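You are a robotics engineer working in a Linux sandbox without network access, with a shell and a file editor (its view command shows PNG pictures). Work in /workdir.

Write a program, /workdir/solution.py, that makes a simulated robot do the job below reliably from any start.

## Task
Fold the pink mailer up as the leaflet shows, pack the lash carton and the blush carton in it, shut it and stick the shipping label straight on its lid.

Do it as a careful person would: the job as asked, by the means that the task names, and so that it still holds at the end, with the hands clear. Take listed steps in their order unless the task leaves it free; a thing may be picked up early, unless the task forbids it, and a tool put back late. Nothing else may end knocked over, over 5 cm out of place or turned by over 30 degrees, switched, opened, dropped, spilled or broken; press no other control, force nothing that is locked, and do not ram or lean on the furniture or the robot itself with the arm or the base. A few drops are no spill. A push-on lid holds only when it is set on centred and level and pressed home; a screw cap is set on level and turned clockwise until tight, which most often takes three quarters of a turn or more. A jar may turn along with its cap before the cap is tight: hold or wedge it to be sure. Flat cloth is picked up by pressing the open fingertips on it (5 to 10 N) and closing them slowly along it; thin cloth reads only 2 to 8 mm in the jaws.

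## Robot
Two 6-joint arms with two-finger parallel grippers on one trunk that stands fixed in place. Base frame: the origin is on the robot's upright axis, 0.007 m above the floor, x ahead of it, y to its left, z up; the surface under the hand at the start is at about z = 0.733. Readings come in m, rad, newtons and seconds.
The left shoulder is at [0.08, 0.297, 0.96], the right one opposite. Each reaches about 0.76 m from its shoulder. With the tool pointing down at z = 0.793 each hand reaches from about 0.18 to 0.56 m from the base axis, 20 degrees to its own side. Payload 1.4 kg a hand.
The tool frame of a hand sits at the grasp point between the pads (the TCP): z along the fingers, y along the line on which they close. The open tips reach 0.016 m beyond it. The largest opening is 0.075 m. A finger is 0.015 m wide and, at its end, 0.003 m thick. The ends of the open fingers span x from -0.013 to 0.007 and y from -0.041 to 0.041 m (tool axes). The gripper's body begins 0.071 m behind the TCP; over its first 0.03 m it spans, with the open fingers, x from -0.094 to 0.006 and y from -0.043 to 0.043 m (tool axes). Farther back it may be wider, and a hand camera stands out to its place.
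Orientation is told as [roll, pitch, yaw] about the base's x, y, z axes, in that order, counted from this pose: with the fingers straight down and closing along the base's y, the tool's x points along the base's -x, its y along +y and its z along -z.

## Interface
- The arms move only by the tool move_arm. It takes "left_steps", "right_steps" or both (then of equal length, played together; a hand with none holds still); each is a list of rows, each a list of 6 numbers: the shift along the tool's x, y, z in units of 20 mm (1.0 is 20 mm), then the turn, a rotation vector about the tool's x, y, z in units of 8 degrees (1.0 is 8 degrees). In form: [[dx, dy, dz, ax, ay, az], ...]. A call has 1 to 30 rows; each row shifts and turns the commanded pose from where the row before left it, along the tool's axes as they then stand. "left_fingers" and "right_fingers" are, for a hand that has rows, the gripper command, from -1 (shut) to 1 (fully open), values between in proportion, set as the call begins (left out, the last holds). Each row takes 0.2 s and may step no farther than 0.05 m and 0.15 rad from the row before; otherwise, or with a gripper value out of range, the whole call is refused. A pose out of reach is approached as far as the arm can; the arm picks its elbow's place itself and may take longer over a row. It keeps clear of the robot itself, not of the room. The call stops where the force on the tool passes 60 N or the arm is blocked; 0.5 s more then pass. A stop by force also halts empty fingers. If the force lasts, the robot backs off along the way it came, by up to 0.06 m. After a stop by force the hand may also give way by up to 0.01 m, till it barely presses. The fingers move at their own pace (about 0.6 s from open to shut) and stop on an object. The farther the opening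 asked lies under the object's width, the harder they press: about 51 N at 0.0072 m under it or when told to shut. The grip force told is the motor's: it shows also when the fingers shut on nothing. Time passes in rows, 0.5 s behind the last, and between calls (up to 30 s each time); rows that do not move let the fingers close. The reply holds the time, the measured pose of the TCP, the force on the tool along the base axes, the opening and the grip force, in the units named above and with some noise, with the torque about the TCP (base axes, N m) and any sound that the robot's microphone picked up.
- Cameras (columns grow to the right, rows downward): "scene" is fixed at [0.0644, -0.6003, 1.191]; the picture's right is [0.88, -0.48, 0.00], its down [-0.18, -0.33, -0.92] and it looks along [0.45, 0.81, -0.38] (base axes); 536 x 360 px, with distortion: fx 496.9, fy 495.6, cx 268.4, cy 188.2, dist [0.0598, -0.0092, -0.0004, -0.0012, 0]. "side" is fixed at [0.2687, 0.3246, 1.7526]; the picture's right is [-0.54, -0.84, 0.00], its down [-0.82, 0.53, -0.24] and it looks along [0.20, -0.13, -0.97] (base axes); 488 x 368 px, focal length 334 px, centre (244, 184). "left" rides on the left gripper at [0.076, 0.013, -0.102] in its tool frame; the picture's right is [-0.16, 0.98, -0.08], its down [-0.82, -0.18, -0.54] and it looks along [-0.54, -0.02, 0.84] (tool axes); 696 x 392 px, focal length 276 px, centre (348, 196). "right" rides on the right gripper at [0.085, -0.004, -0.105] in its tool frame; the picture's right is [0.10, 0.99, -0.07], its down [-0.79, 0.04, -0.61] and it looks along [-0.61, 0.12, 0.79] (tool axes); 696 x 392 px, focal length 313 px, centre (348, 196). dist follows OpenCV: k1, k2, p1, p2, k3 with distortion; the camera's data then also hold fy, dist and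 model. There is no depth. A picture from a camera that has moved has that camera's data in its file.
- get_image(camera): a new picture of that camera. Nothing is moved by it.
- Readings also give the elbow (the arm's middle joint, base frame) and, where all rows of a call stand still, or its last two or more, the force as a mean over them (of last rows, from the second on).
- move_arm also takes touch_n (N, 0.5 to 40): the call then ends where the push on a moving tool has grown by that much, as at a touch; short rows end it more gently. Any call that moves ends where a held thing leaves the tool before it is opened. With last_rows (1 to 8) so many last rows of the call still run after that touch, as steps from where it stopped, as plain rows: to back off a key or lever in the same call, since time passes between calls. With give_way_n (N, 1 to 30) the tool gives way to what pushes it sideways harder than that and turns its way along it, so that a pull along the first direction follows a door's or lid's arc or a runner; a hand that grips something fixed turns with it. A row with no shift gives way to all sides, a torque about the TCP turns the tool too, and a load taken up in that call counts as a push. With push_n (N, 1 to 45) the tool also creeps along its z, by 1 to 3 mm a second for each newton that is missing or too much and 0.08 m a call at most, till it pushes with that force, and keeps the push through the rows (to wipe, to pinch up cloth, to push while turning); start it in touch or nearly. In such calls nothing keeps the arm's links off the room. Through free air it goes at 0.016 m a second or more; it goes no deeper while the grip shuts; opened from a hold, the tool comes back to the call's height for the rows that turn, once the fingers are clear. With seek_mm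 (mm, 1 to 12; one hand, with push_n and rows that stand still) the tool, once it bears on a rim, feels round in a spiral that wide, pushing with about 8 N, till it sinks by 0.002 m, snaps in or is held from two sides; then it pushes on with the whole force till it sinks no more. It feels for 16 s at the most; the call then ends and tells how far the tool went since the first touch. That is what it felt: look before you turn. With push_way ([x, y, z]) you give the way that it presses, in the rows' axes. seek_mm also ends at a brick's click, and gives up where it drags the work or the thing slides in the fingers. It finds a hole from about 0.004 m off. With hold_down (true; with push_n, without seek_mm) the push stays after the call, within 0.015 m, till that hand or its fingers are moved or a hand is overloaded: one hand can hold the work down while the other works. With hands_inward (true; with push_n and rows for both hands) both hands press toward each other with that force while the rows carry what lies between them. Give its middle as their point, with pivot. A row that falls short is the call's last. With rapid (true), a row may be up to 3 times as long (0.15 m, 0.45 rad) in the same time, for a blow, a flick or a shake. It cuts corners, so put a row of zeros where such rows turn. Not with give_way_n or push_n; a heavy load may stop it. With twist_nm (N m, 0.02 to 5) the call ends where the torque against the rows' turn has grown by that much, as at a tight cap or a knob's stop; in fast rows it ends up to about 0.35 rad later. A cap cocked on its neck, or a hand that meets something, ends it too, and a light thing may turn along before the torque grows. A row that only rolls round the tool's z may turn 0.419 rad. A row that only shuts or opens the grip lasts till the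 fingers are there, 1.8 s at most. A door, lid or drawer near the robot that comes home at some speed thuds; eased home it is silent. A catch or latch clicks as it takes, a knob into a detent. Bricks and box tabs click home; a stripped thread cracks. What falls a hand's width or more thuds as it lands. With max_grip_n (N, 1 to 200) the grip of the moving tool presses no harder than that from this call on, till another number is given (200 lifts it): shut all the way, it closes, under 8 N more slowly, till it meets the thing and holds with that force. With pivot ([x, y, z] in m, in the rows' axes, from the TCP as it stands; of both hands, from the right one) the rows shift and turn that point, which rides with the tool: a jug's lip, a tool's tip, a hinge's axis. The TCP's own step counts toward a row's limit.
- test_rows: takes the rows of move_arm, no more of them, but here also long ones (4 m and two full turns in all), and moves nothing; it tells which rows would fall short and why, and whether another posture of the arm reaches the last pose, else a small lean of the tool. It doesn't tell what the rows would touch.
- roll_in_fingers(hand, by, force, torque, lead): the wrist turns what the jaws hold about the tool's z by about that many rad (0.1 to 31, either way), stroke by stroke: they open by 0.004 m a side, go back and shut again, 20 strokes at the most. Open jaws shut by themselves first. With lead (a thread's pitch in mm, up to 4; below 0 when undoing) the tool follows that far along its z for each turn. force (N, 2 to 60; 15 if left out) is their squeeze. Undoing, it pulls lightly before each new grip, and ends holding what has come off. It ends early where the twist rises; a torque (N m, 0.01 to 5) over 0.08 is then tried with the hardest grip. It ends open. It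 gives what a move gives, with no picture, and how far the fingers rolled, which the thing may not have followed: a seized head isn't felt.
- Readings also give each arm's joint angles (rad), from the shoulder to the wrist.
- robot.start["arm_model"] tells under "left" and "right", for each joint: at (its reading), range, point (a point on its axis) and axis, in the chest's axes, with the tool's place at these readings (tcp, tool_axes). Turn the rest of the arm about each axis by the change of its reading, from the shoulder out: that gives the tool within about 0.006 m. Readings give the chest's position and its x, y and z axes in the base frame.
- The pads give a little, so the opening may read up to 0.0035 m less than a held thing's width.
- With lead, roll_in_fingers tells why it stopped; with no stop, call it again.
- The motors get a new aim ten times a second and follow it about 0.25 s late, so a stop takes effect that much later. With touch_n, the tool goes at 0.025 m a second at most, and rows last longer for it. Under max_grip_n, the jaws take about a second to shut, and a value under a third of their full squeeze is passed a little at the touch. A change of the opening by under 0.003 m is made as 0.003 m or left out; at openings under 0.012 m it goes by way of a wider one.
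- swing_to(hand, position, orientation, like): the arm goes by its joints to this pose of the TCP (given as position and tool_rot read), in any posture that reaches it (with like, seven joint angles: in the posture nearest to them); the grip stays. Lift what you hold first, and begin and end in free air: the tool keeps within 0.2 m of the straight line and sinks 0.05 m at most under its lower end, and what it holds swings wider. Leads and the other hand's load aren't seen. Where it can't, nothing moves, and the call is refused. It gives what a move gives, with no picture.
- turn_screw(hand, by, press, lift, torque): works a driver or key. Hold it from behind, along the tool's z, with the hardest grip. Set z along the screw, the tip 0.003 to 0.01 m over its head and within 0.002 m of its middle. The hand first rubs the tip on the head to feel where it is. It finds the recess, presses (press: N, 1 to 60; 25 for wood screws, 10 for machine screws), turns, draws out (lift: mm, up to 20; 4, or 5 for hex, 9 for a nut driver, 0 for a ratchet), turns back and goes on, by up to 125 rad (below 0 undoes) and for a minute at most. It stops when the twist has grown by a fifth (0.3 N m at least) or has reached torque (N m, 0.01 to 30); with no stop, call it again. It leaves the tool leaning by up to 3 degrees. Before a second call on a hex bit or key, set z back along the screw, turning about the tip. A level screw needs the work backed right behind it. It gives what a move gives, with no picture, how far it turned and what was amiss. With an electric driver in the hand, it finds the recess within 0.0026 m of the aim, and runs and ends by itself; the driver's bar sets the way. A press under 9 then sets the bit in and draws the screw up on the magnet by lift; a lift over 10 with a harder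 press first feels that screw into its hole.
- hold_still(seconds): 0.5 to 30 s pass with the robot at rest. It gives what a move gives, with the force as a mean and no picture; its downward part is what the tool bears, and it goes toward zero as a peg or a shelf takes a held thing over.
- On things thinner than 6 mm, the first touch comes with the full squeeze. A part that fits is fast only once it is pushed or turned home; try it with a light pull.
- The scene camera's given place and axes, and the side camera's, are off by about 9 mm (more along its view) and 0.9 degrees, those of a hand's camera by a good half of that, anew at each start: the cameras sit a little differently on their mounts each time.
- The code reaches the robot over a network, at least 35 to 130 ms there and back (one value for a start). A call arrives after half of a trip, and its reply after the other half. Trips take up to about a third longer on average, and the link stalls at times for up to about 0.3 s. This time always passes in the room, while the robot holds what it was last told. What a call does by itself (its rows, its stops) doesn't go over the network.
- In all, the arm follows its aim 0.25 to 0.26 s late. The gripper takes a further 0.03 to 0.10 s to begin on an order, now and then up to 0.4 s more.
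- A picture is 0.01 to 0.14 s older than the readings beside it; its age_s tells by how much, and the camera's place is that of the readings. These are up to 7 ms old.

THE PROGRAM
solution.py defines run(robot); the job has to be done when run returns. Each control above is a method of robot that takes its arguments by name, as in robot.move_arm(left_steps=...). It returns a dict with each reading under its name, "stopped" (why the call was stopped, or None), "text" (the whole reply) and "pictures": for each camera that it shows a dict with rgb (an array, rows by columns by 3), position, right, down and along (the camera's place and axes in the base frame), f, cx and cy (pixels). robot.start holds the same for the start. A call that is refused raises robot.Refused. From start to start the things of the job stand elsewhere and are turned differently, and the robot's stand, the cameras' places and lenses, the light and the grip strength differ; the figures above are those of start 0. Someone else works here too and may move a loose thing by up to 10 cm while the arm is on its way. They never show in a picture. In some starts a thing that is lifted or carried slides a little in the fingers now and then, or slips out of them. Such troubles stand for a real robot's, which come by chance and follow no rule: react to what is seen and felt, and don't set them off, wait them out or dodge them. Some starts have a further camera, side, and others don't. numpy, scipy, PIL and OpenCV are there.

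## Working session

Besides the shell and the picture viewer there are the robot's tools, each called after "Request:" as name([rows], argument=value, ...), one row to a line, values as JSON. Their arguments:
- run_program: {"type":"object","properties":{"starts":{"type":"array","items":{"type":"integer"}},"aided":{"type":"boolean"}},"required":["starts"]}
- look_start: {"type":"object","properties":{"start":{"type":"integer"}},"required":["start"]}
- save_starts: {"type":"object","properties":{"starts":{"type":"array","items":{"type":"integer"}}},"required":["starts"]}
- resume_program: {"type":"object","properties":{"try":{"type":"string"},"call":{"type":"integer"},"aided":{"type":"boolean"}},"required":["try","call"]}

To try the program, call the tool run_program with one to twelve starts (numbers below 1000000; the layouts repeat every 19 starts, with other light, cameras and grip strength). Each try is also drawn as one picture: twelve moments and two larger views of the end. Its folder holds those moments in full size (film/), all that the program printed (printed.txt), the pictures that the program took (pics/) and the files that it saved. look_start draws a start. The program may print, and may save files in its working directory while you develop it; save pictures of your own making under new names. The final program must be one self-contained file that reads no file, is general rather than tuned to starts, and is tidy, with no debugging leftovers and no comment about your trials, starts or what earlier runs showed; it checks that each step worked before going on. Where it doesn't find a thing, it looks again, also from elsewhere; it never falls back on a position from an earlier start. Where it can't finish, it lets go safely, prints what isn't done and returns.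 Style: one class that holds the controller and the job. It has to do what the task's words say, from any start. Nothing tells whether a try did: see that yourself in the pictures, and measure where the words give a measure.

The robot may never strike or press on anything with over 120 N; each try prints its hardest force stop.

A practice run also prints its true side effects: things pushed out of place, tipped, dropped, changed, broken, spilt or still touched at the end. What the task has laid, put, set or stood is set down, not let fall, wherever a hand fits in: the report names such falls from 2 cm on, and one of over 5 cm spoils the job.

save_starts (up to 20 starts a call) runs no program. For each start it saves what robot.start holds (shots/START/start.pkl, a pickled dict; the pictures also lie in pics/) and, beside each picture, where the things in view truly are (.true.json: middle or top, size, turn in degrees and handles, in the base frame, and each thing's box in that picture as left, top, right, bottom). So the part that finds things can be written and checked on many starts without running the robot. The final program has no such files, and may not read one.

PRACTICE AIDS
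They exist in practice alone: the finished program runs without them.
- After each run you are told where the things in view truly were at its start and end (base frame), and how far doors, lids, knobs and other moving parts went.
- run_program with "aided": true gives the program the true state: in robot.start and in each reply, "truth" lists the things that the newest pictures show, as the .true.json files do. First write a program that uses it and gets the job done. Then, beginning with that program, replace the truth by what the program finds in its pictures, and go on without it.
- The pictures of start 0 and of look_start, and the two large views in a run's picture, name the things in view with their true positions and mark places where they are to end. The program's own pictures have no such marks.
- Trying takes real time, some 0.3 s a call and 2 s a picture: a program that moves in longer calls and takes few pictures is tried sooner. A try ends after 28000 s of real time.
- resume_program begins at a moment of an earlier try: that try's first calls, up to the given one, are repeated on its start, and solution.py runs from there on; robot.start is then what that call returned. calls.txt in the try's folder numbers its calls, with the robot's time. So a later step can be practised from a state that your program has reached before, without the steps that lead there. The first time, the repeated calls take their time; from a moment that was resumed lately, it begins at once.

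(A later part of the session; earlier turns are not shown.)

```bash
cd /workdir && cat > p1.py <<'E'
from ed import sub
sub('e_fold','''            self.move(fingers={hand: 44}, **{hand: [astride(90, 44, 0, -25), astride(40, 44, 0, -12)]})
        for gap, z, press in ((48, 39, 5), (38, 26, 5), (29, 17, 1)):
            self.move(fingers={hand: gap}, squeeze=200, **{hand: [astride(z, gap, press, 12 - gap / 2, 0.8 - gap / 200)]}); status(self, gap, hand)
''','''            self.move(fingers={hand: 44}, **{hand: [astride(90, 24, 0, -25), astride(18, 24, 0, -2)]})
        else:
            for gap, z, press in ((48, 39, 5), (38, 26, 5), (29, 17, 1)):
                self.move(fingers={hand: gap}, squeeze=200, **{hand: [astride(z, gap, press, 12 - gap / 2, 0.8 - gap / 200)]}); status(self, gap, hand)
        require(self.lag(hand)[2] < 22, "the jaws did not get astride the side wall")
''')
sub('e_fold','((0, 7, 14), (0, 200, 12), (12.5, 7, 16), (12.5, 7, 22))','((0, 7, 14), (0, 200, 12), (0, 7, 14), (12.5, 7, 16), (12.5, 7, 22))')
E
python3 p1.py; export H='lbe|lfe|rbe|rfe|liw|low|lwt|riw|row|rwt'; ./x.sh 102_start313 428 470; ./x.sh 102_start314 412 447;  ./x.sh 102_start308 514 548
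```

```text
428 135 r[-3 8 8] w66.0 box[-3 2 1] 1 bw=90 fw=89 llw=90 l=-16 rlw=126
429 170 r[8 2 5] w5.4 box[-3 2 1] 1 fw=89 llw=90 rlw=172
430 off r[1 1 -2] w66.0 box[-3 1 1] 0 bw=90 fw=89 llw=90 l=-4 rlw=93
436 at r[1 -5 -3] w36.0 box[-2 1 1] 1 bw=90 fw=89 llw=90 l=-4 rlw=93 BENT{'r': 7}
438 90 r[-1 1 1] w2.0 box[-3 2 2] 1 tilt1 bw=89 fw=89 llw=90 l=-4 rlw=93 tf=92 BENT{'r': 7}
439 45 r[0 2 2] w2.0 box[-3 1 2] 1 tilt1 bw=90 fw=89 llw=90 rlw=93 tf=46
440 off r[-1 3 0] w36.0 box[-3 1 1] 1 bw=90 fw=89 llw=90 rlw=93 tf=45
== state 448 tuck
452 behind l[0 0 2] w0.0 box[-2 -1 0] 0 bw=90 fw=89 llw=90 rlw=93 tf=45
456 over r[-1 1 2] w66.3 box[-2 -1 0] 0 bw=90 fw=89 llw=90 rlw=93 tf=45
457 88 r[1 -5 -8] w66.6 box[-2 -1 0] 0 bw=90 fw=89 llw=90 l=14 rlw=93 tf=97
458 bent r[0 2 -7] w66.6 box[-2 -1 1] 1 bw=90 llw=90 l=15 rlw=93 tf=132 BENT{'r': 6}
459 grip r[-1 -8 -2] w43.9 box[-2 -1 0] 1 bw=90 llw=90 l=20 rlw=93 tf=120 BENT{'r': 4}
460 50 r[2 -8 -9] w44.2 box[-2 -1 0] 1 bw=91 fw=89 llw=90 l=61 rlw=93 tf=113
 ! 461 667.2 ['stopped in row 4 (right hand): the held thing left the tool; the commanded pose is now the measured one']
462 68 r[1 -2 5] w43.5 box[-2 3 0] 1 bw=91 fw=91 llw=90 l=68 rlw=93 tf=115
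463 70 r[2 3 -8] w47.9 box[-1 1 0] 1 bw=91 fw=89 llw=90 l=78 rlw=93 tf=99
464 72 r[3 3 -11] w70.0 box[-0 0 0] 1 bw=91 fw=89 llw=90 l=82 rlw=93 tf=97
465 shut r[2 6 3] w70.0 box[1 -1 0] 1 bw=91 fw=89 llw=90 l=91 rlw=93 tf=88
466 held r[2 6 3] w70.0 box[1 -1 0] 1 bw=91 fw=89 llw=90 l=91 rlw=93 tf=88
467 off r[4 1 -8] w70.0 box[1 -1 0] 1 bw=91 fw=89 llw=90 l=91 rlw=93 tf=88
412 170 r[8 2 -1] w5.6 box[-3 0 0] 1 fw=89 llw=95 rlw=172
413 off r[-1 2 -5] w65.5 box[-3 0 0] 0 bw=90 fw=90 llw=95 l=-5 rlw=95
419 at r[-2 -3 -3] w35.9 box[-2 -0 0] 1 bw=90 fw=90 llw=95 l=-5 rlw=95 BENT{'r': 11}
421 90 r[0 2 -2] w2.2 box[-2 1 0] 1 bw=89 fw=89 llw=95 l=-4 rlw=95 tf=92 BENT{'r': 11}
422 45 r[1 2 -2] w2.2 box[-2 1 0] 1 bw=90 fw=89 llw=95 rlw=95 tf=47
423 off r[0 3 -2] w36.3 box[-2 1 0] 1 bw=90 fw=89 llw=95 rlw=95 tf=46
== state 431 tuck
435 behind l[-1 1 3] w0.0 box[-3 -2 0] 1 bw=90 fw=90 llw=95 rlw=95 tf=45
439 over r[0 0 -1] w65.9 box[-3 -2 0] 1 bw=90 fw=90 llw=95 rlw=95 tf=45
440 88 r[3 -3 -4] w65.9 box[-3 -1 0] 1 bw=90 fw=90 llw=95 l=26 rlw=95 tf=62
441 bent r[8 13 -17] w65.9 box[-3 -1 0] 1 bw=91 llw=95 l=32 rlw=95 tf=46 BENT{'r': 8}
442 grip r[7 4 -15] w43.7 box[-1 -31 0] -9 bw=91 llw=94 l=16 rlw=95 tf=45 BENT{'r': 7}
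443 50 r[4 3 -6] w43.3 box[-5 -68 0] -17 bw=91 llw=94 l=44 rlw=94 tf=45
444 68 r[-3 13 14] w42.9 box[-5 -68 0] -17 bw=91 llw=94 l=65 rlw=94
445 70 r[5 -5 -12] w48.1 box[-12 -113 0] -23 bw=91 llw=94 l=32 rlw=94 tf=45
446 72 r[7 -6 -14] w69.9 box[-15 -129 0] -28 bw=91 llw=94 l=31 rlw=94 tf=45
447 shut r[13 4 -8] w69.9 box[-18 -134 0] -30 bw=91 llw=94 l=35 rlw=94
514 135 r[-6 7 7] w65.9 box[0 -1 1] -0 bw=89 fw=89 llw=91 l=-15 rlw=133
515 170 r[8 1 -1] w5.9 box[-1 -1 1] -0 fw=89 llw=91 rlw=172
516 off r[0 1 -3] w66.2 box[-1 -1 1] 0 bw=90 fw=89 llw=91 l=-5 rlw=93
522 at r[0 -1 2] w35.9 box[-1 0 1] 0 bw=90 fw=89 llw=91 l=-5 rlw=93 BENT{'r': 14}
524 90 r[-1 0 1] w2.2 box[-2 1 1] 1 bw=89 fw=89 llw=91 rlw=93 tf=88 BENT{'r': 14}
525 45 r[0 0 -1] w1.9 box[-2 1 1] 1 tilt1 bw=90 fw=90 llw=91 rlw=93 tf=44
526 off r[-2 2 -1] w35.9 box[-2 1 1] 1 tilt1 bw=90 fw=90 llw=91 rlw=93 tf=43
== state 534 tuck
538 behind l[1 -1 1] w0.0 box[-0 -1 0] 1 bw=90 fw=90 llw=91 rlw=93 tf=43
542 over r[0 -1 -9] w66.2 box[-0 -1 0] 1 bw=90 fw=90 llw=91 rlw=93 tf=44 BENT{'r': 3}
543 88 r[17 -6 -26] w66.2 box[4 17 0] 18 bw=91 fw=90 llw=91 l=43 rlw=93 tf=57 BENT{'r': 4}
544 bent r[30 0 -38] w66.2 box[-4 28 0] 42 bw=91 llw=91 l=62 rlw=93 tf=55 BENT{'r': 13}
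545 grip r[15 -6 -27] w44.4 box[-15 19 0] 41 bw=91 fw=90 llw=91 l=59 rlw=93 tf=49 BENT{'r': 11}
546 50 r[12 -5 -26] w44.4 box[-25 0 0] 35 bw=91 fw=90 llw=91 l=79 rlw=93 tf=59 BENT{'r': 6}
547 68 r[4 7 -8] w44.8 box[-31 10 0] 31 bw=91 fw=90 llw=91 l=79 rlw=93 tf=78
548 70 r[6 12 -5] w48.1 box[-31 10 0] 31 bw=91 fw=90 llw=91 l=79 rlw=93 tf=43
```

```bash
cd /workdir && cat > t82.py <<'E'
import pickle,sys,glob,re
for r in sorted(glob.glob('runs/*')):
    try: s=open(r+'/out.txt').read()
    except: continue
    m=re.search(r'\[(\d+) [\d.]+\] bent r.*tf=(\d+)',s)
    if not m: continue
    L=pickle.load(open(r+'/log.pkl','rb')); n=int(m[1])
    print(r[5:],m[2],re.search(r' l=(\d+)',m[0]) and re.search(r' l=(\d+)',m[0])[1],[(round(e[2]['right_gripper_width']*1e3,1),e[2]['right_finger_force']) for e in L if n-2<=e[2].get('n',0)<=n+4 and 'right_finger_force' in e[2]])
E
python3 t82.py; cat m.sh; grep -n "soft\|muf\|mut\|muc" rep.py | cut -c1-220
```

```text
094_start22 135 18 [(66.2, 0.0), (66.2, 1.0), (66.2, 1.3), (44.5, 0.9), (44.5, 2.7), (44.2, 0.1), (43.5, 0.1)]
100_start304 104 43 [(66.1, 0.0), (66.2, 0.9), (66.2, 1.6), (43.4, 3.6), (42.7, 0.0), (43.9, 6.3), (48.1, 0.9)]
100_start313 133 21 [(65.6, 0.2), (66.0, 1.0), (66.0, 1.2), (44.2, 0.1), (42.5, 3.4), (44.5, 0.0), (47.9, 0.8)]
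102_start308 55 62 [(66.2, 0.0), (66.2, 0.3), (66.2, 0.5), (44.4, 0.1), (44.4, 1.1), (44.8, 3.6), (48.1, 1.7)]
102_start313 132 15 [(66.3, 0.1), (66.6, 0.3), (66.6, 1.2), (43.9, 0.4), (44.2, 3.2), (43.9, 1.1), (43.5, 0.0)]
102_start314 46 32 [(65.9, 0.0), (65.9, 0.4), (65.9, 0.1), (43.7, 0.1), (43.3, 0.1), (42.9, 0.2), (48.1, 0.0)]
#!/bin/bash
cd /workdir; ./build.sh dev/e30.py && python3 rep.py "$@" | sed 's/[LR].tip>floor:[12].//; s/box. *-*0 -*0 -*0. -*0//' | cut -c1-400
53:    def __init__(s,n=9,mu=.9,muf=.5,jf=1.2,mut=.32,muc=.45,crease=.65,seed=0,err=0.,x=None,y=None,yaw=None,**k):
54:        s.soft=k.get("soft",.1); T=s.T=layout(int(n)); m=T['pink mailer']; s.z=z=m['foot_top_z'][0]; meshes=[]; s.verts=[]; s.rng=np.random.default_rng(int(seed))
82:        <default class="card"><geom density="170" friction="{muc}"/></default><default class="arm"><geom mass="0" friction="{muf}" priority="2"/></default><default class="pad"><geom mass="0" friction="{mu} 0.03 0.01" 
83:        <asset>{"".join(meshes)}</asset><worldbody><geom name="table#" type="plane" size="2 2 1" pos="0 0 {z}" friction="{mut}" priority="1"/>{W}</worldbody><actuator>{act}</actuator>{eq}</mujoco>'''
105:            s.neg=np.maximum(np.minimum(s.neg,(q+13*D)*.6),np.minimum(0,(q-16*D)*.6)); pk=np.maximum(s.peak,13*D-s.neg/.6); s.rest=(s.peak-13*D)*(.47+.09*s.relax)+s.neg; m.dof_frictionloss[m.jnt_dofadr[s.j]]=.13*s.My
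```

```bash
cd /workdir && cat src/c_track.py; sed -n 100,108p rep.py | cut -c1-420; H='lbe|lfe|rbe|rfe|liw|low|lwt|riw|row|rwt'; n=$(grep -m1 "\] behind" runs/100_start304/out.txt | cut -d' ' -f1 | tr -d '['); H=$H ./x.sh 100_start304 $n $((n+16))
```

```text
    # ---------------------------------------------------------------- following the mailer as it is folded

    def evidence(self, view):
        """Adds to a view where it shows pink card (1) or clearly none (-1), and its edges as doubled directions."""
        red, blue, light = self.hues(view)
        (table, card), arms = self.colours[view["name"]], np.zeros(view["rgb"].shape[:2], np.uint8)
        usual = (card - table) @ [2, -2.5, 0.5]
        pink = np.minimum(4 * (2 * red + 0.5 * blue) / usual - 2.4, view["rgb"][..., 0] / 12 - 3.5).clip(-1, 1)
        for hand in set(SIDE) - {view["name"]}:
            balls = arm_balls(arm_frames(hand, self.read_joints(hand)))
            for pixel, depth, radius in zip(*project(view, balls[:, :3]), balls[:, 3]):
                if depth > 60:
                    cv2.circle(arms, np.int32(pixel).tolist(), int(view["f"] * radius / depth), 1, -1)
        dark = cv2.morphologyEx(np.uint8((light < -0.7) & (pink < 0)), cv2.MORPH_OPEN, np.ones((7, 7), np.uint8))
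        other = (arms | dark).astype(bool) & (pink < 0)
        for name in CARTONS:
            other |= self.carton_pixels(view, name)[0]
        pixel = np.linalg.norm((view["eye"] - self.box)[:3, 3]) / view["f"]
        colour = log_colour(view["rgb"])
        slope = cv2.Sobel(colour, -1, 1, 0) + 1j * cv2.Sobel(colour, -1, 0, 1)
        edges = (slope**2).sum(2) / ((np.abs(slope)**2).sum(2) + 0.1) * (1 - cv2.dilate(dark, np.ones((7, 7), np.uint8)))
        edges = cv2.GaussianBlur(np.float32(np.dstack([edges.real, edges.imag])), (0, 0), 2 / pixel)
        return dict(view, pink=cv2.resize(np.float32(pink * ~other), None, fx=0.5, fy=0.5, interpolation=cv2.INTER_AREA),
                    edges=edges, pixel=min(pixel, 1.3))

    def agreement(self, views, box, angles):
        """The pink area and the other area that the mailer would cover in the views, and the length of its edges seen."""
        frames = box @ np.array(list(folded(angles).values()))
        corners, points, ahead = (np.einsum("nij,nj->ni", frames[index, :3], places) for index, places in MODEL)
        sums = np.zeros(3)
        for view in views:
            cover = np.zeros_like(view["pink"])
            for polygon in np.int32(8 * project(view, corners)[0].clip(-9e3, 9e3) - 4).reshape(-1, 8, 2):
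                cv2.fillConvexPoly(cover, polygon, 1, shift=4)
            covered = view["pink"][cover > 0] * (2 * view["pixel"])**2
            sums[:2] += covered.clip(0).sum(), -covered.clip(None, 0).sum()
            pixels, depth = project(view, points)
            shown = in_view(view, pixels, depth)
            eye = np.einsum("pji,pj->pi", frames[:, :3, :3], view["eye"][:3, 3] - frames[:, :3, 3])[:, None]
            rays = (points[shown] - view["eye"][:3, 3]) @ frames[:, :3, :3]
            share = (CARD / 2 - eye[..., 2]) / (rays[..., 2] + 1e-9)
            x, y = (np.abs(eye[..., i] + share * rays[..., i] - EXTENTS[:, i, None]) < EXTENTS[:, i + 2, None] for i in (0, 1))
            shown[shown] = ~(x & y & (share > 0) & (share < 0.99)).any(0)
            if shown.any():
                steps = (project(view, ahead[shown])[0] - pixels[shown]) @ [1, 1j]
                found = sample(view["edges"], pixels[shown][None])[0] @ [1, -1j]
                sums[2] -= (found * steps**2 / (np.abs(steps) + 1e-6)).real.sum() * view["pixel"]
        return sums

    def fit_mailer(self, views, names, widely=False):
        """Fits the mailer's pose and the named creases to the views; gives the share of it that they contradict."""
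        start = self.box
        guess = np.r_[0, 0, 0, [self.angles[name] for name in names]]
        ranges = [range(-120, 121, 30)] * 2 + [range(-180, 181, 30)] + [
            range(*SWING.get(name.split()[-1], (0, 101)), 4) for name in names]

        def unpack(x):
            angles = {**self.angles, **dict(zip(names, x[3:]))}
            angles.update({side + " top": angles[side + " inner"] for side in SIDE})
            return start @ level_pose(x[0], x[1], 0, x[2] / 120), angles

        def cost(x):
            pink, other, length = self.agreement(views, *unpack(x))
            return (other - pink) / 16 - length + 0.5 * np.abs(x - guess)[3:].clip(0, 30).sum()

        def scan(x, indices, stride=1):
            grid = list(product(*(ranges[index][::stride] for index in indices)))
            trials = np.tile(x, (len(grid) + 1, 1))
            trials[1:, indices] = grid
            return min(trials, key=cost)

        def polish(x, count, step):
            simplex = x[:count] + step * np.r_[np.zeros((1, count)), np.eye(count)]
            fit = minimize(lambda part: cost(np.r_[part, x[count:]]), x[:count], method="Nelder-Mead",
                           options=dict(initial_simplex=simplex, xatol=0.7, fatol=3, maxfev=30 * count))
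            return np.r_[fit.x, x[count:]]

        x = polish(polish(scan(guess, [0, 1, 2]) if widely else guess, 3, 25), 3, -6)
        for pair in (("left outer", "left inner"), ("right outer", "right inner"), ("back", "lid"), ("lid", "tuck")):
            if set(pair) <= set(names):
                x = scan(x, [3 + names.index(name) for name in pair], 3)
        for step in (4, -4, 2):
            for index in range(3, len(x)):
                x = scan(x, [index])
            x = polish(x, len(x), step)
        self.box, angles = unpack(x)
        self.angles.update(angles)
        pink, other, _ = self.agreement(views, self.box, angles)
        return (other + 500) / (pink + other + 1)

    def stand_by(self, hand):
        """A path point beside the mailer from which the hand's camera sees all of it."""
        side = SIDE[hand]
        place = np.clip(self.box[0, 3] - 10, 380, 440), np.clip(self.box[1, 3], -100, 200) + 200 * side, self.table + 150
        return spot(BASE, place, aimed(slant(20, -65 * side), slant(90, 150 * side)))

    def locate(self, hands, expected=()):
        """Lets hands stand by and measures the mailer's pose and some creases, given with their expected angles.

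        Where that doesn't explain the pictures, it searches widely and for all creases.
        """
        self.move(fingers=dict.fromkeys(hands, 0), speed=220, **{hand: [self.stand_by(hand)] for hand in hands})
        for hand in self.adrift & set(hands):
            self.anchor(hand)
        self.angles.update(expected)
        loose = self.loose_creases()
        names = [name for name in loose if name in expected or (name in ("back", "lid") and self.angles["back"] > 50)]
        views = [self.evidence(self.look(camera)) for camera in self.colours]
        doubt = self.fit_mailer(views, names); seen(self, doubt, names)
        if doubt > 0.08:
            doubt = self.fit_mailer(views, loose, widely=True); seen(self, doubt, loose)
        require(doubt < 0.15, "the mailer was lost from sight")

    def loose_creases(self):
        """The creases that the rolled sides don't hold."""
        return [name for name in list(PANELS)[1:] if "top" not in name and ("wing" in name or name.split()[0] not in self.rolled)
                and not (self.rolled and name in ("front", "back"))]
            for i,h in enumerate(S.SIDE):
                if to and h in to: s.cmd[h]=a[h]+(to[h]-a[h])*(k+1)/n
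                d.ctrl[8*i:8*i+6]+=(s.cmd[h]-d.ctrl[8*i:8*i+6])*.2; d.ctrl[8*i+6:8*i+8]+=np.clip((s.grip[h] if s.grip[h]>.01 else -5)/2e3-d.ctrl[8*i+6],-.00125,.00125)
            q=d.qpos[s.q]; s.peak=np.maximum(s.peak,q); s.relax+=(q>s.peak-.1)*(q>1)*(1-s.relax)*.02/4
            if q[1]>139.5*D and s.relax[1]>.8 and s.peak[1]<160*D: s.peak[1]=165*D; s.neg=s.neg+np.array([-.7*('back ear' in k) for k in s.names])
            s.neg=np.maximum(np.minimum(s.neg,(q+13*D)*.6),np.minimum(0,(q-16*D)*.6)); pk=np.maximum(s.peak,13*D-s.neg/.6); s.rest=(s.peak-13*D)*(.47+.09*s.relax)+s.neg; m.dof_frictionloss[m.jnt_dofadr[s.j]]=.13*s.My; m.dof_solimp[m.jnt_dofadr[s.j],:2]=.999; m.dof_solref[m.jnt_dofadr[s.j],0]=.004; m.qpos_spring[s.q]=s.rest; m.jnt_stiffness[s.j]=s.My*(.92-s.soft*(1-np.exp(-(pk-13*D)/.5)))/(pk-(pk-13*D)*.5)
            for h in S.SIDE:
                a1,a2=s.names.index(h+' top'),s.names.index(h+' inner'); H=h[0].upper()
                if q[a1]+q[a2]>165*D and min(q[:2])>78*D and 5+max([0]+[v for k_,v in s.touch.items() if k_.startswith((H+'.fin',H+'.tip',H+'.sli')) and k_.endswith((h+' inner',h+' top'))])>13: s.relax[a1]=s.relax[a2]=9
439 behind l[0 -1 0] w0.0 box[-1 -1 0] 1 bw=89 fw=90 llw=94 rlw=89 tf=44
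443 over r[1 -2 -10] w66.1 box[-1 -1 0] 1 bw=89 fw=90 llw=94 l=3 rlw=89 tf=47
444 88 r[9 -16 -22] w66.2 box[2 3 0] 5 bw=90 fw=90 llw=94 l=29 rlw=89 tf=90 BENT{'r': 2}
445 bent r[22 -18 -28] w66.2 box[8 14 0] 13 bw=90 llw=94 l=43 rlw=89 tf=104 BENT{'r': 11}
446 grip r[16 -7 -15] w43.4 box[6 18 0] 13 bw=91 llw=94 l=38 rlw=89 tf=108 BENT{'r': 9}
447 50 r[20 -6 -27] w42.7 box[3 15 0] 13 bw=91 fw=89 llw=116 l=78 rlw=89 tf=76 BENT{'r': 4}
448 68 r[18 2 -8] w43.9 box[1 16 0] 13 bw=91 fw=91 llw=116 l=78 rlw=89 tf=86
449 70 r[15 4 -5] w48.1 box[1 16 0] 13 bw=91 fw=91 llw=116 l=78 rlw=89 tf=57
450 72 r[14 8 -3] w70.0 box[1 18 0] 14 bw=91 fw=91 llw=116 l=78 rlw=89 tf=57
451 shut r[13 12 21] w70.0 box[1 18 0] 14 bw=91 fw=91 llw=116 l=78 rlw=89 tf=57
452 held r[13 12 21] w70.0 box[0 18 0] 14 bw=91 fw=91 llw=116 l=79 rlw=89 tf=57
453 off r[6 6 -12] w70.0 box[-1 6 0] 13 bw=91 fw=91 llw=105 l=57 rlw=89 tf=57
```

```bash
cd /workdir && cat > t83.py <<'E'
from t74 import *
for run,ns in (('100_start304',(440,443,444,445)),('102_start308',(539,540,541,542,543,544)),('102_start313',(456,457,458)),('102_start314',(439,440,441))):
  for n in ns:
    j=job(run,n); h='right'
    print(run,n,j.box[:2,3].round(),round(yaw_of(j.box)/DEG+90),'q',(j.read_joints(h)/DEG).round(),'aim-q',(arm_joints(h,j.aim[h])[0]-j.read_joints(h))/DEG,'trim',j.trim[h]/DEG,j.force(h),j.force('left'))
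print(LOW/DEG,HIGH/DEG)
E
python3 t83.py | tr -s ' '; ls runs/102_start308/film | head -20
```

```text
100_start304 440 [444. 87.] 1 q [ 41. 51. -53. -29. 5. 50.] aim-q [-0.1 1.3 -2.4 1.6 0. 0.2] trim [ 0.1 -0.4 0.6 -0.3 -0.3 -0.3] [5.8 5.6 1.2] [-2.4 0.1 -0.4]
100_start304 443 [444. 87.] 1 q [ 41. 54. -57. -27. 6. 50.] aim-q [-0.2 1.1 -2. 1.5 0.2 -0.1] trim [-0.1 2.2 -2.3 2.3 0.1 0. ] [2. 1.7 1.2] [ 0. -0.1 -1.5]
100_start304 444 [444. 87.] 1 q [ 40. 60. -58. -19. 15. 47.] aim-q [-0.9 2.1 -0.2 -1.6 -2.4 0.7] trim [-0.1 2.2 -2.3 2.3 0.1 0. ] [4.9 6.2 6.2] [-6.7 0.1 1.3]
100_start304 445 [444. 87.] 1 q [ 36. 63. -57. -20. 22. 46.] aim-q [-0.5 2.1 -0.8 -4.1 -2.7 0.6] trim [-0.1 2.2 -2.3 2.3 0.1 0. ] [4.4 3.8 5.8] [3.4 0.1 0.2]
102_start308 539 [449. 82.] 3 q [ 39. 52. -57. -27. 6. 54.] aim-q [-0.1 0.5 -0.5 0.2 0.2 -0. ] trim [ 0.2 -0. 0.2 -0.4 -0.2 -0.4] [4.1 4.4 2.2] [-1. -0.3 0.2]
102_start308 540 [449. 82.] 3 q [ 39. 55. -60. -25. 6. 55.] aim-q [-0.1 0.6 -0.4 0.8 0.3 -0. ] trim [-0. 2.3 -2.3 2.3 0.2 -0.2] [4.2 4. 2.1] [ 1. 0.1 -0.7]
102_start308 541 [449. 82.] 3 q [ 39. 55. -60. -25. 6. 55.] aim-q [-0.1 0.7 -0.8 1.1 0.4 0. ] trim [-0.1 2.3 -2.3 2.3 0.3 -0.1] [0.6 1.2 0.8] [ 0.7 -1.1 -0.4]
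102_start308 542 [449. 82.] 3 q [ 39. 55. -60. -25. 6. 55.] aim-q [-0.2 0.7 -0.8 1.1 0.5 0.1] trim [-0.1 2.3 -2.3 2.3 0.4 -0. ] [0.6 0.9 0.7] [ 0.9 0. -0.2]
102_start308 543 [449. 82.] 3 q [ 38. 60. -58. -18. 14. 51.] aim-q [-0.1 2.6 -1.7 -0.1 -0.9 0.2] trim [-0.1 2.3 -2.3 2.3 0.4 -0. ] [1.1 1.6 4.5] [ 6. -0.3 -1. ]
102_start308 544 [449. 82.] 3 q [ 34. 65. -60. -18. 19. 50.] aim-q [ 0.2 0.5 0.8 -2.6 0.2 -0.3] trim [-0.1 2.3 -2.3 2.3 0.4 -0. ] [4.7 2.5 2. ] [-1.2 0.2 0.6]
102_start313 456 [439. 36.] 3 q [ 37. 41. -39. -35. 8. 57.] aim-q [-0.3 -0.2 0.6 -0.4 0.1 -0.1] trim [-0.2 -0. 0.1 -0.3 0.1 0. ] [7.9 6.1 3.5] [-1.3 0.5 0.8]
102_start313 457 [439. 36.] 3 q [ 36. 48. -41. -26. 16. 55.] aim-q [-0.8 1.9 -0.1 -1. -1.7 0.5] trim [-0.2 -0. 0.1 -0.3 0.1 0. ] [2.8 4.2 6.2] [ 1.9 -1. 0.7]
102_start313 458 [439. 36.] 3 q [ 33. 60. -57. -17. 23. 55.] aim-q [-1. 1.4 1.2 -2.5 -2.5 0.6] trim [-0.2 -0. 0.1 -0.3 0.1 0. ] [-4.3 -0.1 3.8] [ 0.7 -0.1 -0.4]
102_start314 439 [442. 51.] 2 q [ 38. 45. -47. -29. 8. 56.] aim-q [ 0.1 0.2 -1.5 1. -0.1 -0. ] trim [ 0.1 0.4 -1.6 1.1 -0. -0. ] [-6.4 -5.2 -2.7] [-1.5 0.2 0.8]
102_start314 440 [442. 51.] 2 q [ 37. 53. -52. -19. 15. 54.] aim-q [-0.6 2.2 -0.7 -0.4 -1.1 0.3] trim [ 0.1 0.4 -1.6 1.1 -0. -0. ] [-8.3 -5.5 1.5] [ 4.7 -0.9 -0.5]
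102_start314 441 [442. 51.] 2 q [ 33. 59. -55. -21. 22. 53.] aim-q [-0. 1.5 -1.8 1.4 -1.6 0.3] trim [ 0.1 0.4 -1.6 1.1 -0. -0. ] [-3.6 -2.4 1. ] [-2.7 -0.4 0. ]
[-147.8 -88. -88. -178. -88. -118. ] [147.8 118. 85. -2. 88. 118. ]
00_0s.png
01_43s.png
02_106s.png
03_164s.png
04_251s.png
05_403s.png
06_468s.png
07_584s.png
08_651s.png
09_715s.png
10_851s.png
11_862s.png
```

```bash
cd /workdir && sed -n 1,62p src/d_plan.py; grep -n "def within_reach" -A32 src/a_head.py; cat src/g_label.py
```

```text
    # ---------------------------------------------------------------- making room

    def feeder_gap(self, balls):
        """How far the nearest of the balls is from the feeder and its label."""
        return np.inf if self.label is None else block_gap(balls, self.label @ pose((0, 28, -37)), (61, 71, 38))

    def ease(self, hand, *points):
        """How far, roughly in mm, path points stay from the arm's limits, its body and the feeder; 25 is ample."""
        least = 25
        for tip, _ in points:
            joints, room = arm_joints(hand, tip @ pose(-TIP))
            frames = arm_frames(hand, joints)
            least = min(least, 100 * room - 7, body_gap(frames), self.feeder_gap(arm_balls(frames)))
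        return least

    def plan_places(self):
        """Chooses the mailer's pose for each stage: as far right as the feeder lets it and the right hand be."""
        def first_clear(x, heading, least, most, points, margin):
            for y in np.arange(least, most + 1, 10):
                frame = level_pose(x, y, self.table, (heading - 90) * DEG)
                if self.feeder_gap(np.c_[carry(frame, points), np.zeros(len(points))]) > margin:
                    break
            return frame

        depth = np.clip(carry(self.box, OUTLINE)[:, 0].max() - 295, 345, 400)
        self.places = {"flat": first_clear(depth, 10, max(0, self.middle), 160, OUTLINE, 35),
                       "right": first_clear(420, 0, 50, 220, RIGHT_SWEEP, 26),
                       "left": first_clear(415, 2, 30, 110, [(206, -60, 0), (190, 60, 0)], 42)}
        self.places["lid"] = pose((30, 0, 0)) @ self.places["left"]
        for x in (425, 440, 455):
            self.places["walls"] = first_clear(x, 2, 90, 150, OUTLINE, 50)
            if self.table_margin(carry(self.places["walls"], (-160, -82, 0))) > 25:
                break

    def room_for(self, name, frame, size):
        """How far a carton at a frame is from all that the blank will sweep, the other carton and the table's edge."""
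        points = carry(frame, [(x, y, 0) * np.r_[size, 0] for x in (-0.5, 0, 0.5) for y in (-0.5, 0.5)])
        other, other_size = self.cartons["blush" if name == "lash" else "lash"]
        hubs = np.array([carry(place, HUB) for place in (self.box, *self.places.values())])
        return min(np.linalg.norm(points[:, None] - hubs, axis=2).min() - 260, self.table_margin(points) - 10,
                   block_gap(np.c_[points, np.zeros(6)], other, np.r_[other_size / 2, 20]) - 35)

    def on_table(self, hand, place, push=(0, 0, 0)):
        """The path point for fingers that stand on the table, leaning as far as the arm's reach asks."""
        x, y = place[0] - 60, place[1] - 300 * SIDE[hand]
        return spot(BASE, place, hand_rot(-4 * SIDE[hand], np.clip((450 - np.hypot(x, y)) / 4.5, -25, 0), np.arctan2(y, x) / DEG / 2), push)

    def in_nook(self, hand, nook, facing, poses):
        """The path on which a fingertip goes down by a nook of the blank, bears into it and takes it through poses."""
        seat, out = np.array([*nook[:2], 0]), slant(90, nook[2])
        inward = unit(unit([*facing[:2], 0] - seat) - 0.5 * out)

        def point(frame, off=0, z=0, press=0, squeeze=0, lead=0):
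            push = lead + frame[:3, :3] @ (squeeze * inward - [0, 0, press])
            return self.on_table(hand, carry(frame, seat + off * out + [0, 0, z]), push)

        path = [point(poses[0], 9, z) for z in (70, 10)] + [point(poses[0], 9, 0, 1), point(poses[0], 7, 0, 4), point(poses[0], 0, 0, 4, 1)]
        path += [point(b, 0, 0, 4, 1, 4 * unit(carry(b, seat) - carry(a, seat))) for a, b in zip(poses, poses[1:])]
        return path + [point(poses[-1], 10, 0, 1, -1), point(poses[-1], 22, 15), point(poses[-1], 22, 70)]

    def plan_stroke(self, target):
241:def within_reach(hand, tip, joints):
242-    """The fingertip pose nearest to tip that the arm can take from these joint angles; it gives up orientation first."""
243-    if arm_joints(hand, tip @ pose(-TIP))[1] >= 0.07:
244-        return tip
245-
246-    def misfit(x):
247-        gap = invert(tip) @ arm_frames(hand, x)[6] @ pose(TIP)
248-        return np.r_[gap[:3, 3], 30 * to_rotvec(gap[:3, :3])]
249-
250-    low, high = np.r_[LOW[:2] + 0.07, -1.0, LOW[3:] + 0.07], HIGH - 0.07
251-    fit = least_squares(misfit, np.clip(joints, low + 0.01, high - 0.01), bounds=(low, high), max_nfev=20, ftol=1e-3)
252-    return arm_frames(hand, fit.x)[6] @ pose(TIP)
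253-
254-
255-def arm_balls(frames):
256-    """Balls (x, y, z, radius) that fill the hand and the forearm."""
257-    return np.concatenate([np.c_[carry(frames[index], row[:, :3]), row[:, 3]] for index, row in SHAPE])
258-
259-
260-def ball_gap(some, others):
261-    return (np.linalg.norm(some[:, None, :3] - others[:, :3], axis=2) - some[:, None, 3] - others[:, 3]).min()
262-
263-
264-def block_gap(balls, frame, half):
265-    """How far the nearest of the balls is from a block, given by its middle's frame and half its size."""
266-    beyond = np.abs(carry(invert(frame), balls[:, :3])) - half
267-    return (np.linalg.norm(np.maximum(beyond, 0), axis=1) + np.minimum(beyond.max(1), 0) - balls[:, 3]).min()
268-
269-
270-def body_gap(frames):
271-    """How far the hand is from where the robot's own guard stops it in front of the shoulders."""
272-    guard = np.c_[carry(frames[6], [(-32, 0, -67), (82, 0, -120), (-44, 0, -185)]), [93, 45, 45]]
273-    upper_arm = np.c_[np.linspace(frames[0][:3, 3] - [0, 0, 60], frames[2][:3, 3], 8), np.full(8, 30)]

    # ---------------------------------------------------------------- the label

    def on_label(self, frame, dip, rake, back=0, up=0):
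        """The path point at which the right hand has the label's near end between its jaws."""
        tilt = turn(0, -dip * DEG)
        return spot(frame, (0, -29.5 - back, up), aimed(tilt @ slant(90, 90 + rake), tilt @ slant(90, rake)))

    def on_top(self, x, y, up, press=0):
        return self.near("left", (x, y, LID_TOP + up), slant(25, 0), (-1, 0, 0), (0, 0, -press))

    def take_label(self):
        """Pinches the label's free end and peels it off the feeder; gives its frame on the lid and the grasp's rake."""
        self.find_label()

        def merit(option):
            lid, dip, rake = option
            points = [self.on_label(self.label, dip, rake, 28), self.on_label(lid, 18, rake, 22, 4)]
            return min(self.ease("right", *points), 12) - (dip + abs(rake)) / 6

        lid, dip, rake = max(((self.box @ level_pose(0, 0, LID_TOP, yaw), dip, rake) for yaw in (0, np.pi)
                              for dip in (25, 35, 45, 55) for rake in range(-60, 61, 15)), key=merit)
        point = lambda *args: self.on_label(self.label, dip, rake, *args)
        self.move(fingers={"right": 26}, speed=200, right=[point(20, 75), point(30, 40), point(28)])
        self.settle("right"); status(self, f"before {dip} {rake} {merit((lid, dip, rake)):.0f}", "right")
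        self.move(speed=60, right=[point()])
        self.settle("right", within=2)
        self.grip("right"); status(self, "grip", "right")
        self.way_back["right"] = [point(10, 70), point()]
        self.move(speed=60, right=[point(10, 70)])
        return lid, rake

    def lay_label(self, lid, rake):
        """Lines the held label up over the lid by the left camera, lays it on and presses it down."""
        point = lambda *args: self.on_label(lid, 18, rake, *args)
        self.move(speed=120, right=[point(0, 70), point(-2, 40)])
        self.move(fingers={"left": 75}, speed=200, left=[self.near("left", (x, 20, 165), slant(8, 0), (-1, 0, 0)) for x in (-200, -28)])
        self.settle("right"); status(self, "above", "right")
        usual = self.tip("right") @ invert(self.on_label(BASE, -6, rake)[0])
        held = self.trace_label([self.look("left")], usual)
        require(held is not None, "the label was not seen in the jaws")
        slip = invert(held) @ usual; dprint('slip', slip[:2, 3], yaw_of(slip) / DEG); cartons(self)
        if np.linalg.norm(carry(slip, LABEL) - LABEL, axis=1).max() > 5:
            lid = lid @ slip
            self.move(right=[point(-2, 40)])
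            self.settle("right")
        self.way_back.clear()
        self.move(fingers={"left": 0}, speed=50, right=[point(-2, 26), point(1, 14), point(3, 4)], left=[self.goal["left"]]); status(self, "down", "right")
        self.move(speed=100, left=[self.on_top(0, 15 * np.sign(lid[0, 1]), *step) for step in ((15,), (0,), (0, 8), (0, 8))]); status(self, "press", "left", "right")
        self.move(fingers={"right": 14}, speed=40, right=[point(3, 8)] * 3 + [point(24, 9)]); status(self, "out", "right")
        self.move(right=[(pose((0, -aside, 0)) @ point(24, up)[0], SLACK) for aside, up in ((40, 30), (110, 80), (230, 90))]); status(self, "away", "right")
        self.move(speed=100, left=[self.on_top(0, 15 * np.sign(lid[0, 1]), up) for up in (0, 12)] + [
            self.on_top(x, y, *step) for x, y in ((0, -10), (-14, -30), (20, -30), (20, 30), (-14, 30))
            for step in ((12,), (0,), (0, 6), (0, 6), (0,), (12,))]); status(self, "dabbed", "left")
```

```bash
cd /workdir && cat > t84.py <<'E'
from t74 import *
self=job('102_start308',534)
def pts(hand,lean=.42):
    def point(panel, radius, lid, tuck, pitch, width):
        place = carry(self.panel(panel, lid=lid, tuck=tuck), (-20, 229.2 + radius, 0))
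        return self.near(hand, place, slant(pitch, 90) + [lean, 0, 0], (-1, 0, 0), (0, 0,0), (0, np.sign(radius) * width / 2, 0))
    return [point('tuck',75,0,45,25,66),point('tuck',50,0,35,20,66),point('tuck',46,6,88,5,66),point('tuck',46,5,112,-8,66),point('lid',-34,10,0,-10,44),point('lid',-34,50,0,30,44),point('lid',-34,68,0,48,44),point('lid',-34,72,0,0,70),point('lid',-34,91,0,10,70)]
for hand in('right','left'):
 for x in(445,425,405,385):
  for y in(30,110):
    self.box=level_pose(x,y,self.table,-88*DEG); o=[]
    for p in pts(hand):
        q,room=arm_joints(hand,p[0]@pose(-TIP)); o.append(f'{q[2]/DEG:.0f}/{self.ease(hand,p):.0f}')
    ot=OTHER[hand]
    print(hand,x,y,*o,'behind',round(self.ease(ot,*[self.near(ot,p,slant(42,0)) for p in((-55,64,40),(-150,75,80))])))
E
python3 t84.py
```

```text
right 445 30 -21/25 -36/24 -44/14 -76/-29 -76/-21 21/25 39/25 -4/25 12/25 behind 25
right 445 110 -50/7 -76/-20 -76/-29 -76/-69 -76/-62 3/25 20/25 -26/25 -8/25 behind 14
right 425 30 -15/25 -28/25 -33/25 -76/-13 -65/-5 25/25 42/25 1/25 16/25 behind 25
right 425 110 -40/18 -76/-7 -76/-15 -76/-54 -76/-46 6/25 23/25 -19/25 -3/25 behind 25
right 405 30 -10/25 -21/25 -25/25 -53/4 -45/12 29/25 45/25 6/25 21/25 behind 25
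right 405 110 -33/25 -51/5 -60/-2 -76/-39 -76/-31 10/25 26/25 -13/25 2/25 behind 25
right 385 30 -5/25 -15/25 -18/25 -39/20 -34/23 32/25 47/25 11/25 24/25 behind 25
right 385 110 -27/25 -41/17 -46/11 -76/-24 -76/-17 13/25 28/25 -8/25 6/25 behind 25
left 445 30 -8/25 -20/25 -24/25 -54/2 -47/8 32/25 49/25 8/25 23/25 behind 11
left 445 110 3/25 -9/25 -13/25 -36/11 -31/13 42/25 62/25 18/25 33/25 behind 1
left 425 30 -3/25 -13/25 -17/25 -39/16 -34/19 35/25 52/25 13/25 27/25 behind 13
left 425 110 8/25 -3/25 -6/25 -25/19 -21/21 47/25 65/25 23/25 38/25 behind 20
left 405 30 2/25 -8/25 -10/25 -29/25 -25/25 39/25 55/25 18/25 31/25 behind 20
left 405 110 12/25 3/25 0/25 -17/25 -13/25 51/25 69/21 28/25 42/25 behind 25
left 385 30 6/25 -2/25 -4/25 -20/25 -17/25 42/25 58/25 23/25 35/25 behind 24
left 385 110 16/25 8/25 6/25 -9/25 -6/25 54/25 72/15 33/25 47/25 behind 25
```

```bash
cd /workdir && cat t77.py | head -12; ls -d runs/*/ | wc -l; for f in runs/*/state_*_cal.pkl; do s=${f#*start}; s=${s%%/*}; echo $((s%19)) $(dirname $f); done | sort -n | awk '{a[$1]=$2} END{for(k in a) printf "%s:%s ",k,a[k]}'
```

```text
from lib import *
exec(open("dev/e30.py").readline())
import glob,time
seen_=set()
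import rep
for f in sorted(glob.glob('runs/*/state_*_cal.pkl'),reverse=True)+['start6/','start12/']:
    n=int(f.split('start')[1].split('/')[0])%19
    if f[0]=='r': d=d0=pickle.load(open(f,'rb'))[2]
    else:
        T=rep.layout(n); B=true_box(T); t=T['shipping label']; x,y,a=CORNER[n]; d=dict(self.__dict__,box=B,table=B[2,3],label=level_pose(*np.array(t['centre'])*1e3,t['yaw']*DEG),corner=level_pose(x,y,B[2,3],a*DEG),middle=np.clip(B[1,3],-100,100))
    if n in seen_ or d.get('corner') is None or not d.get('places'): continue
    seen_.add(n); self=MailerJob.__new__(MailerJob); self.__dict__.update(d); upgrade(self); self.plan_places(); target=self.places['flat']
144
0:runs/102_start304 1:runs/102_start305 2:runs/099_start306 3:runs/102_start307 4:runs/102_start308 5:runs/102_start309 6:runs/102_start310 7:runs/102_start311 8:runs/102_start312 9:runs/102_start313 10:runs/102_start314 11:runs/096_start201 12:runs/089_start107 16:runs/099_start301 17:runs/099_start302 18:runs/102_start303 
```

```bash
cd /workdir && cat > lay.py <<'E'
from t74 import *
import rep
def layouts():
    self=job('102_start308',534)
    for n in range(19):
        T=rep.layout(n); B=true_box(T); t=T['shipping label']; self.box=B; self.table=B[2,3]; self.label=level_pose(*np.array(t['centre'])*1e3,t['yaw']*DEG)
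        if self.label[0,1]<-.3 or (self.label[1,1]>.7): print('flip?',n,self.label[:2,1])
        self.middle=np.clip(B[1,3],-100,100); self.plan_places(); yield n,self
E
cat > t85.py <<'E'
from lay import *
exec(open('t84.py').read().split('for hand in')[0].split('534)')[1])
for n,self in layouts():
    o=[]
    for dx in(0,-30):
        self.box=pose((dx,0,0))@self.places['lid']; 
        def merit(option):
            lid, dip, rake = option
            points = [self.on_label(self.label, dip, rake, 28), self.on_label(lid, 18, rake, 22, 4)]
            return min(self.ease("right", *points), 12) - (dip + abs(rake)) / 6
        b = max(((self.box @ level_pose(0, 0, LID_TOP, yaw), dip, rake) for yaw in (0, np.pi) for dip in (25, 35, 45, 55) for rake in range(-60, 61, 15)), key=merit)
        o+=[self.box[:2,3].round(),'L',round(self.ease('left',*pts('left',.5))),'beh',[round(self.ease('right',self.near('right',p,slant(a,h)))) for a,h in((42,0),(42,15)) for p in((-55,64,40),(-150,75,80))],'label',b[1:],round(merit(b)),'|']
    print(n,*o)
E
python3 t85.py
```

```text
0 [445.  90.] L 18 beh [8, 11, 25, 25] label (35, 0) 5 | [415.  90.] L 25 beh [25, 25, 25, 25] label (35, -15) -4 |
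1 [445.  30.] L 7 beh [22, 11, 25, 25] label (45, 0) 4 | [415.  30.] L 24 beh [25, 25, 25, 25] label (35, -15) 1 |
2 [445.  30.] L 12 beh [23, 14, 25, 25] label (25, 0) 8 | [415.  30.] L 25 beh [25, 25, 25, 25] label (25, -15) -2 |
3 [445.  30.] L 14 beh [23, 14, 25, 25] label (35, 0) 6 | [415.  30.] L 25 beh [25, 25, 25, 25] label (25, -15) -3 |
4 [445.  70.] L 15 beh [13, 11, 25, 25] label (25, 0) 8 | [415.  70.] L 25 beh [25, 25, 25, 25] label (25, -15) -1 |
5 [445.  30.] L 12 beh [23, 13, 25, 25] label (45, -15) 2 | [415.  30.] L 25 beh [25, 25, 25, 25] label (35, -15) -4 |
6 [445.  30.] L 9 beh [22, 12, 25, 25] label (55, -30) -29 | [415.  30.] L 25 beh [25, 25, 25, 25] label (55, -30) -29 |
7 [445.  40.] L 12 beh [20, 12, 25, 25] label (45, -15) 2 | [415.  40.] L 25 beh [25, 25, 25, 25] label (45, -15) -3 |
8 [445.  30.] L 11 beh [23, 13, 25, 25] label (25, -30) -4 | [415.  30.] L 25 beh [25, 25, 25, 25] label (25, -30) -11 |
9 [445.  30.] L 11 beh [22, 13, 24, 25] label (25, 0) 8 | [415.  30.] L 25 beh [25, 25, 19, 25] label (25, -15) -1 |
10 [445.  50.] L 11 beh [18, 12, 25, 25] label (25, 0) 6 | [415.  50.] L 25 beh [25, 25, 25, 25] label (25, -15) 2 |
11 [445.  30.] L 8 beh [22, 12, 25, 25] label (25, 0) 8 | [415.  30.] L 25 beh [25, 25, 25, 25] label (35, -15) -1 |
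12 [445.  30.] L 11 beh [23, 13, 25, 25] label (25, 0) 8 | [415.  30.] L 25 beh [25, 25, 25, 25] label (25, -15) -2 |
13 [445. 100.] L 17 beh [5, 9, 25, 25] label (25, 0) 8 | [415. 100.] L 23 beh [25, 25, 25, 25] label (25, -15) -2 |
14 [445.  50.] L 15 beh [18, 13, 25, 25] label (25, -15) 3 | [415.  50.] L 25 beh [25, 25, 25, 25] label (25, -15) -1 |
15 [445.  90.] L 15 beh [7, 9, 25, 25] label (35, 0) 6 | [415.  90.] L 25 beh [25, 25, 25, 25] label (25, -15) 0 |
16 [445.  30.] L 8 beh [22, 12, 25, 25] label (25, 0) 8 | [415.  30.] L 25 beh [25, 25, 25, 25] label (25, -15) 1 |
17 [445.  30.] L 9 beh [22, 12, 25, 25] label (25, 0) 8 | [415.  30.] L 25 beh [25, 25, 25, 25] label (25, -15) 0 |
18 [445.  30.] L 14 beh [23, 14, 25, 25] label (35, -15) -1 | [415.  30.] L 25 beh [25, 25, 25, 25] label (35, -15) -5 |
```

```bash
cd /workdir && cat > p1.py <<'E'
from ed import sub
sub('f_lid','slant(pitch, 90) + [0.42, 0, 0]','slant(pitch, 90) + [0.46, 0, 0]')
sub('f_lid','point("tuck", 46, lid, tuck','point("tuck", 47, lid, tuck')
sub('f_lid','''        self.move(speed=80, **{hand: [on_tuck(6, 55, 15, 2), on_tuck(8, 72, 10, 4, 0.5), on_tuck(6, 88, 5, 6, 2.2)], other: [behind(), behind(), behind(push=0.8)]}); status(self, 88, hand)
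        self.move(speed=80, **{hand: [on_tuck(5, 100, -3, 6.5, 3), on_tuck(5, 112, -8, 6.5, 3)], other: [behind(push=1.2)]})''',
'''        self.move(speed=80, **{hand: [on_tuck(lid + 8, tuck + 2, 20, 0), on_tuck(lid + 15, tuck + 10, 20, 1), on_tuck(lid + 17, tuck + 23, 18, 2.6, 0.8)]}); status(self, 68, hand)
        self.move(speed=80, **{hand: [on_tuck(13 + lid / 2, 86, 10, 4.5, 2)], other: [behind(push=0.8)]}); status(self, 88, hand)
        self.move(speed=80, **{hand: [on_tuck(7, 100, 0, 6, 2.8), on_tuck(5, 112, -8, 6.5, 3)], other: [behind(push=1.2)]})''')
sub('f_lid','''status(self, "grip", hand); snap(self, "L", 1.2, (0, 0, 120))''','''status(self, "grip", hand); snap(self, "L", 1.2, (0, 0, 120)); [self.look(camera) for camera in self.colours]''')
sub('h_job','self.shut_lid("right")','self.shut_lid("left")')
E
python3 p1.py; export H='lbe|lfe|rbe|rfe|liw|low|lwt|riw|row|rwt'; ./m.sh lside n=9 nokeep=1 | sed -E "s/ F\[[^]]*\]//g; s/ ($H)=-?[0-9]+//g" | tr -s ' ' | cut -c1-190 | grep -v seen | awk '/== |^ g|grip|down|DONE|TROUBLE|Error/{print;next} /behind/{p=1} p'
```

```text
 g 52.0 52.000000000040274 -8.946204843596206e-08
 g 51.0 50.99999998211344 -3.759396349778399e-08
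 g 50.0 49.99999997458975 -1.5735565739305457e-08
 g 49.0 49.00057514129089 0.0035481223570172915
 g 48.0 48.106142577021295 0.7380398047893664
 g 47.1 47.98765560129739 5.876247252286078
[23 363.1] grip l[ 0 -1 -2] w48.0 bw=90 fw=90 l=-25 | L.pad>lash_carton:6
[31 373.9] down l[-2 -1 -1] w48.0 bw=90 fw=90 l=-25 | L.pad>lash_carton:2
 g 54.0 54.0000000000175 -7.887655328886467e-08
 g 53.0 52.99999998422685 -3.316068841741071e-08
 g 52.0 51.99999997759291 -1.382574055242003e-08
 g 51.0 50.99999997482868 -5.901313215872506e-09
 g 50.0 50.031407594682804 0.21984266720943424
 g 49.0 49.965833986182034 6.453029249147733
[53 396.0] grip l[ 1 1 -1] w50.0 bw=90 fw=90 l=-24 | L.pad>blush_carton:3
[60 405.5] down l[-1 -2 -1] w50.0 bw=90 fw=90 l=-24 | L.pad>blush_carton:2
[71 417.9] grip r[1 0 1] w2.5 bw=90 fw=90 l=-24 | R.pad>front:6
[95 459.2] grip l[1 1 2] w2.5 box[0 1 0] 0 bw=90 fw=90 llw=97 l=-3 | L.pad>front:6
[122 509.0] behind r[ 0 0 -1] w0.0 box[-0 -2 0] -1 bw=90 fw=90 llw=95 rlw=97 tf=47 | FEED:6
[125 513.3] over l[1 0 0] w66.0 box[-0 -2 0] -1 bw=90 fw=90 llw=94 rlw=96 tf=46 | 
[126 515.0] 68 l[-4 6 3] w65.9 box[ 0 -2 0] -1 bw=91 fw=90 llw=94 l=12 rlw=96 tf=72 | L.tip>tuck:3
[127 515.9] 88 l[-4 3 -1] w66.0 box[ 0 -2 0] -1 bw=91 fw=90 llw=94 l=12 rlw=96 tf=91 | L.tip>tuck:4
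[128 517.2] bent l[-3 12 -6] w66.1 box[ 0 -2 0] -1 bw=90 fw=90 llw=94 l=5 rlw=96 tf=132 | L.tip>tuck:5 R.tip>back:1 L.pad>tuck:5
[129 518.1] grip l[-4 0 -3] w44.2 box[ 0 -2 0] -1 bw=91 fw=90 llw=94 l=9 rlw=96 tf=123 | L.pad>tuck:5 L.pad>lid:4
[130 520.2] 50 l[ -5 -7 -13] w44.6 box[ 0 -2 0] -1 bw=91 fw=90 llw=94 l=60 rlw=96 tf=115 | L.pad>lid:7 L.pad>tuck:3
[131 521.5] 68 l[-5 -1 -2] w43.7 box[ 1 -0 0] -1 bw=90 fw=90 llw=94 l=72 rlw=96 tf=117 | L.pad>lid:6 L.pad>tuck:3 L.tip>front:8
[132 523.2] 70 l[-4 3 -3] w48.1 box[ 1 -2 0] -0 bw=91 fw=90 llw=94 l=71 rlw=96 tf=103 | L.tip>front:7 L.pad>tuck:4 L.pad>lid:7 L.tip>lid:3
[133 524.1] 72 l[-4 6 -2] w70.0 box[ 1 -2 0] -0 bw=91 fw=90 llw=94 l=72 rlw=96 tf=102 | L.tip>lid:3
[134 525.2] shut l[-7 2 1] w70.0 box[-2 -6 -0] -0 bw=91 fw=90 llw=94 l=92 rlw=96 tf=88 | L.tip>lid:10
[135 532.2] held l[-6 3 0] w70.0 box[-2 -5 -0] -0 bw=90 fw=90 llw=94 l=92 rlw=95 tf=87 | L.tip>lid:10
[136 533.7] off l[-2 1 -2] w70.0 box[-1 -5 0] -0 bw=90 fw=90 llw=94 l=92 rlw=95 tf=87 | L.tip>lid:9
DONE shut
took 23 s
```

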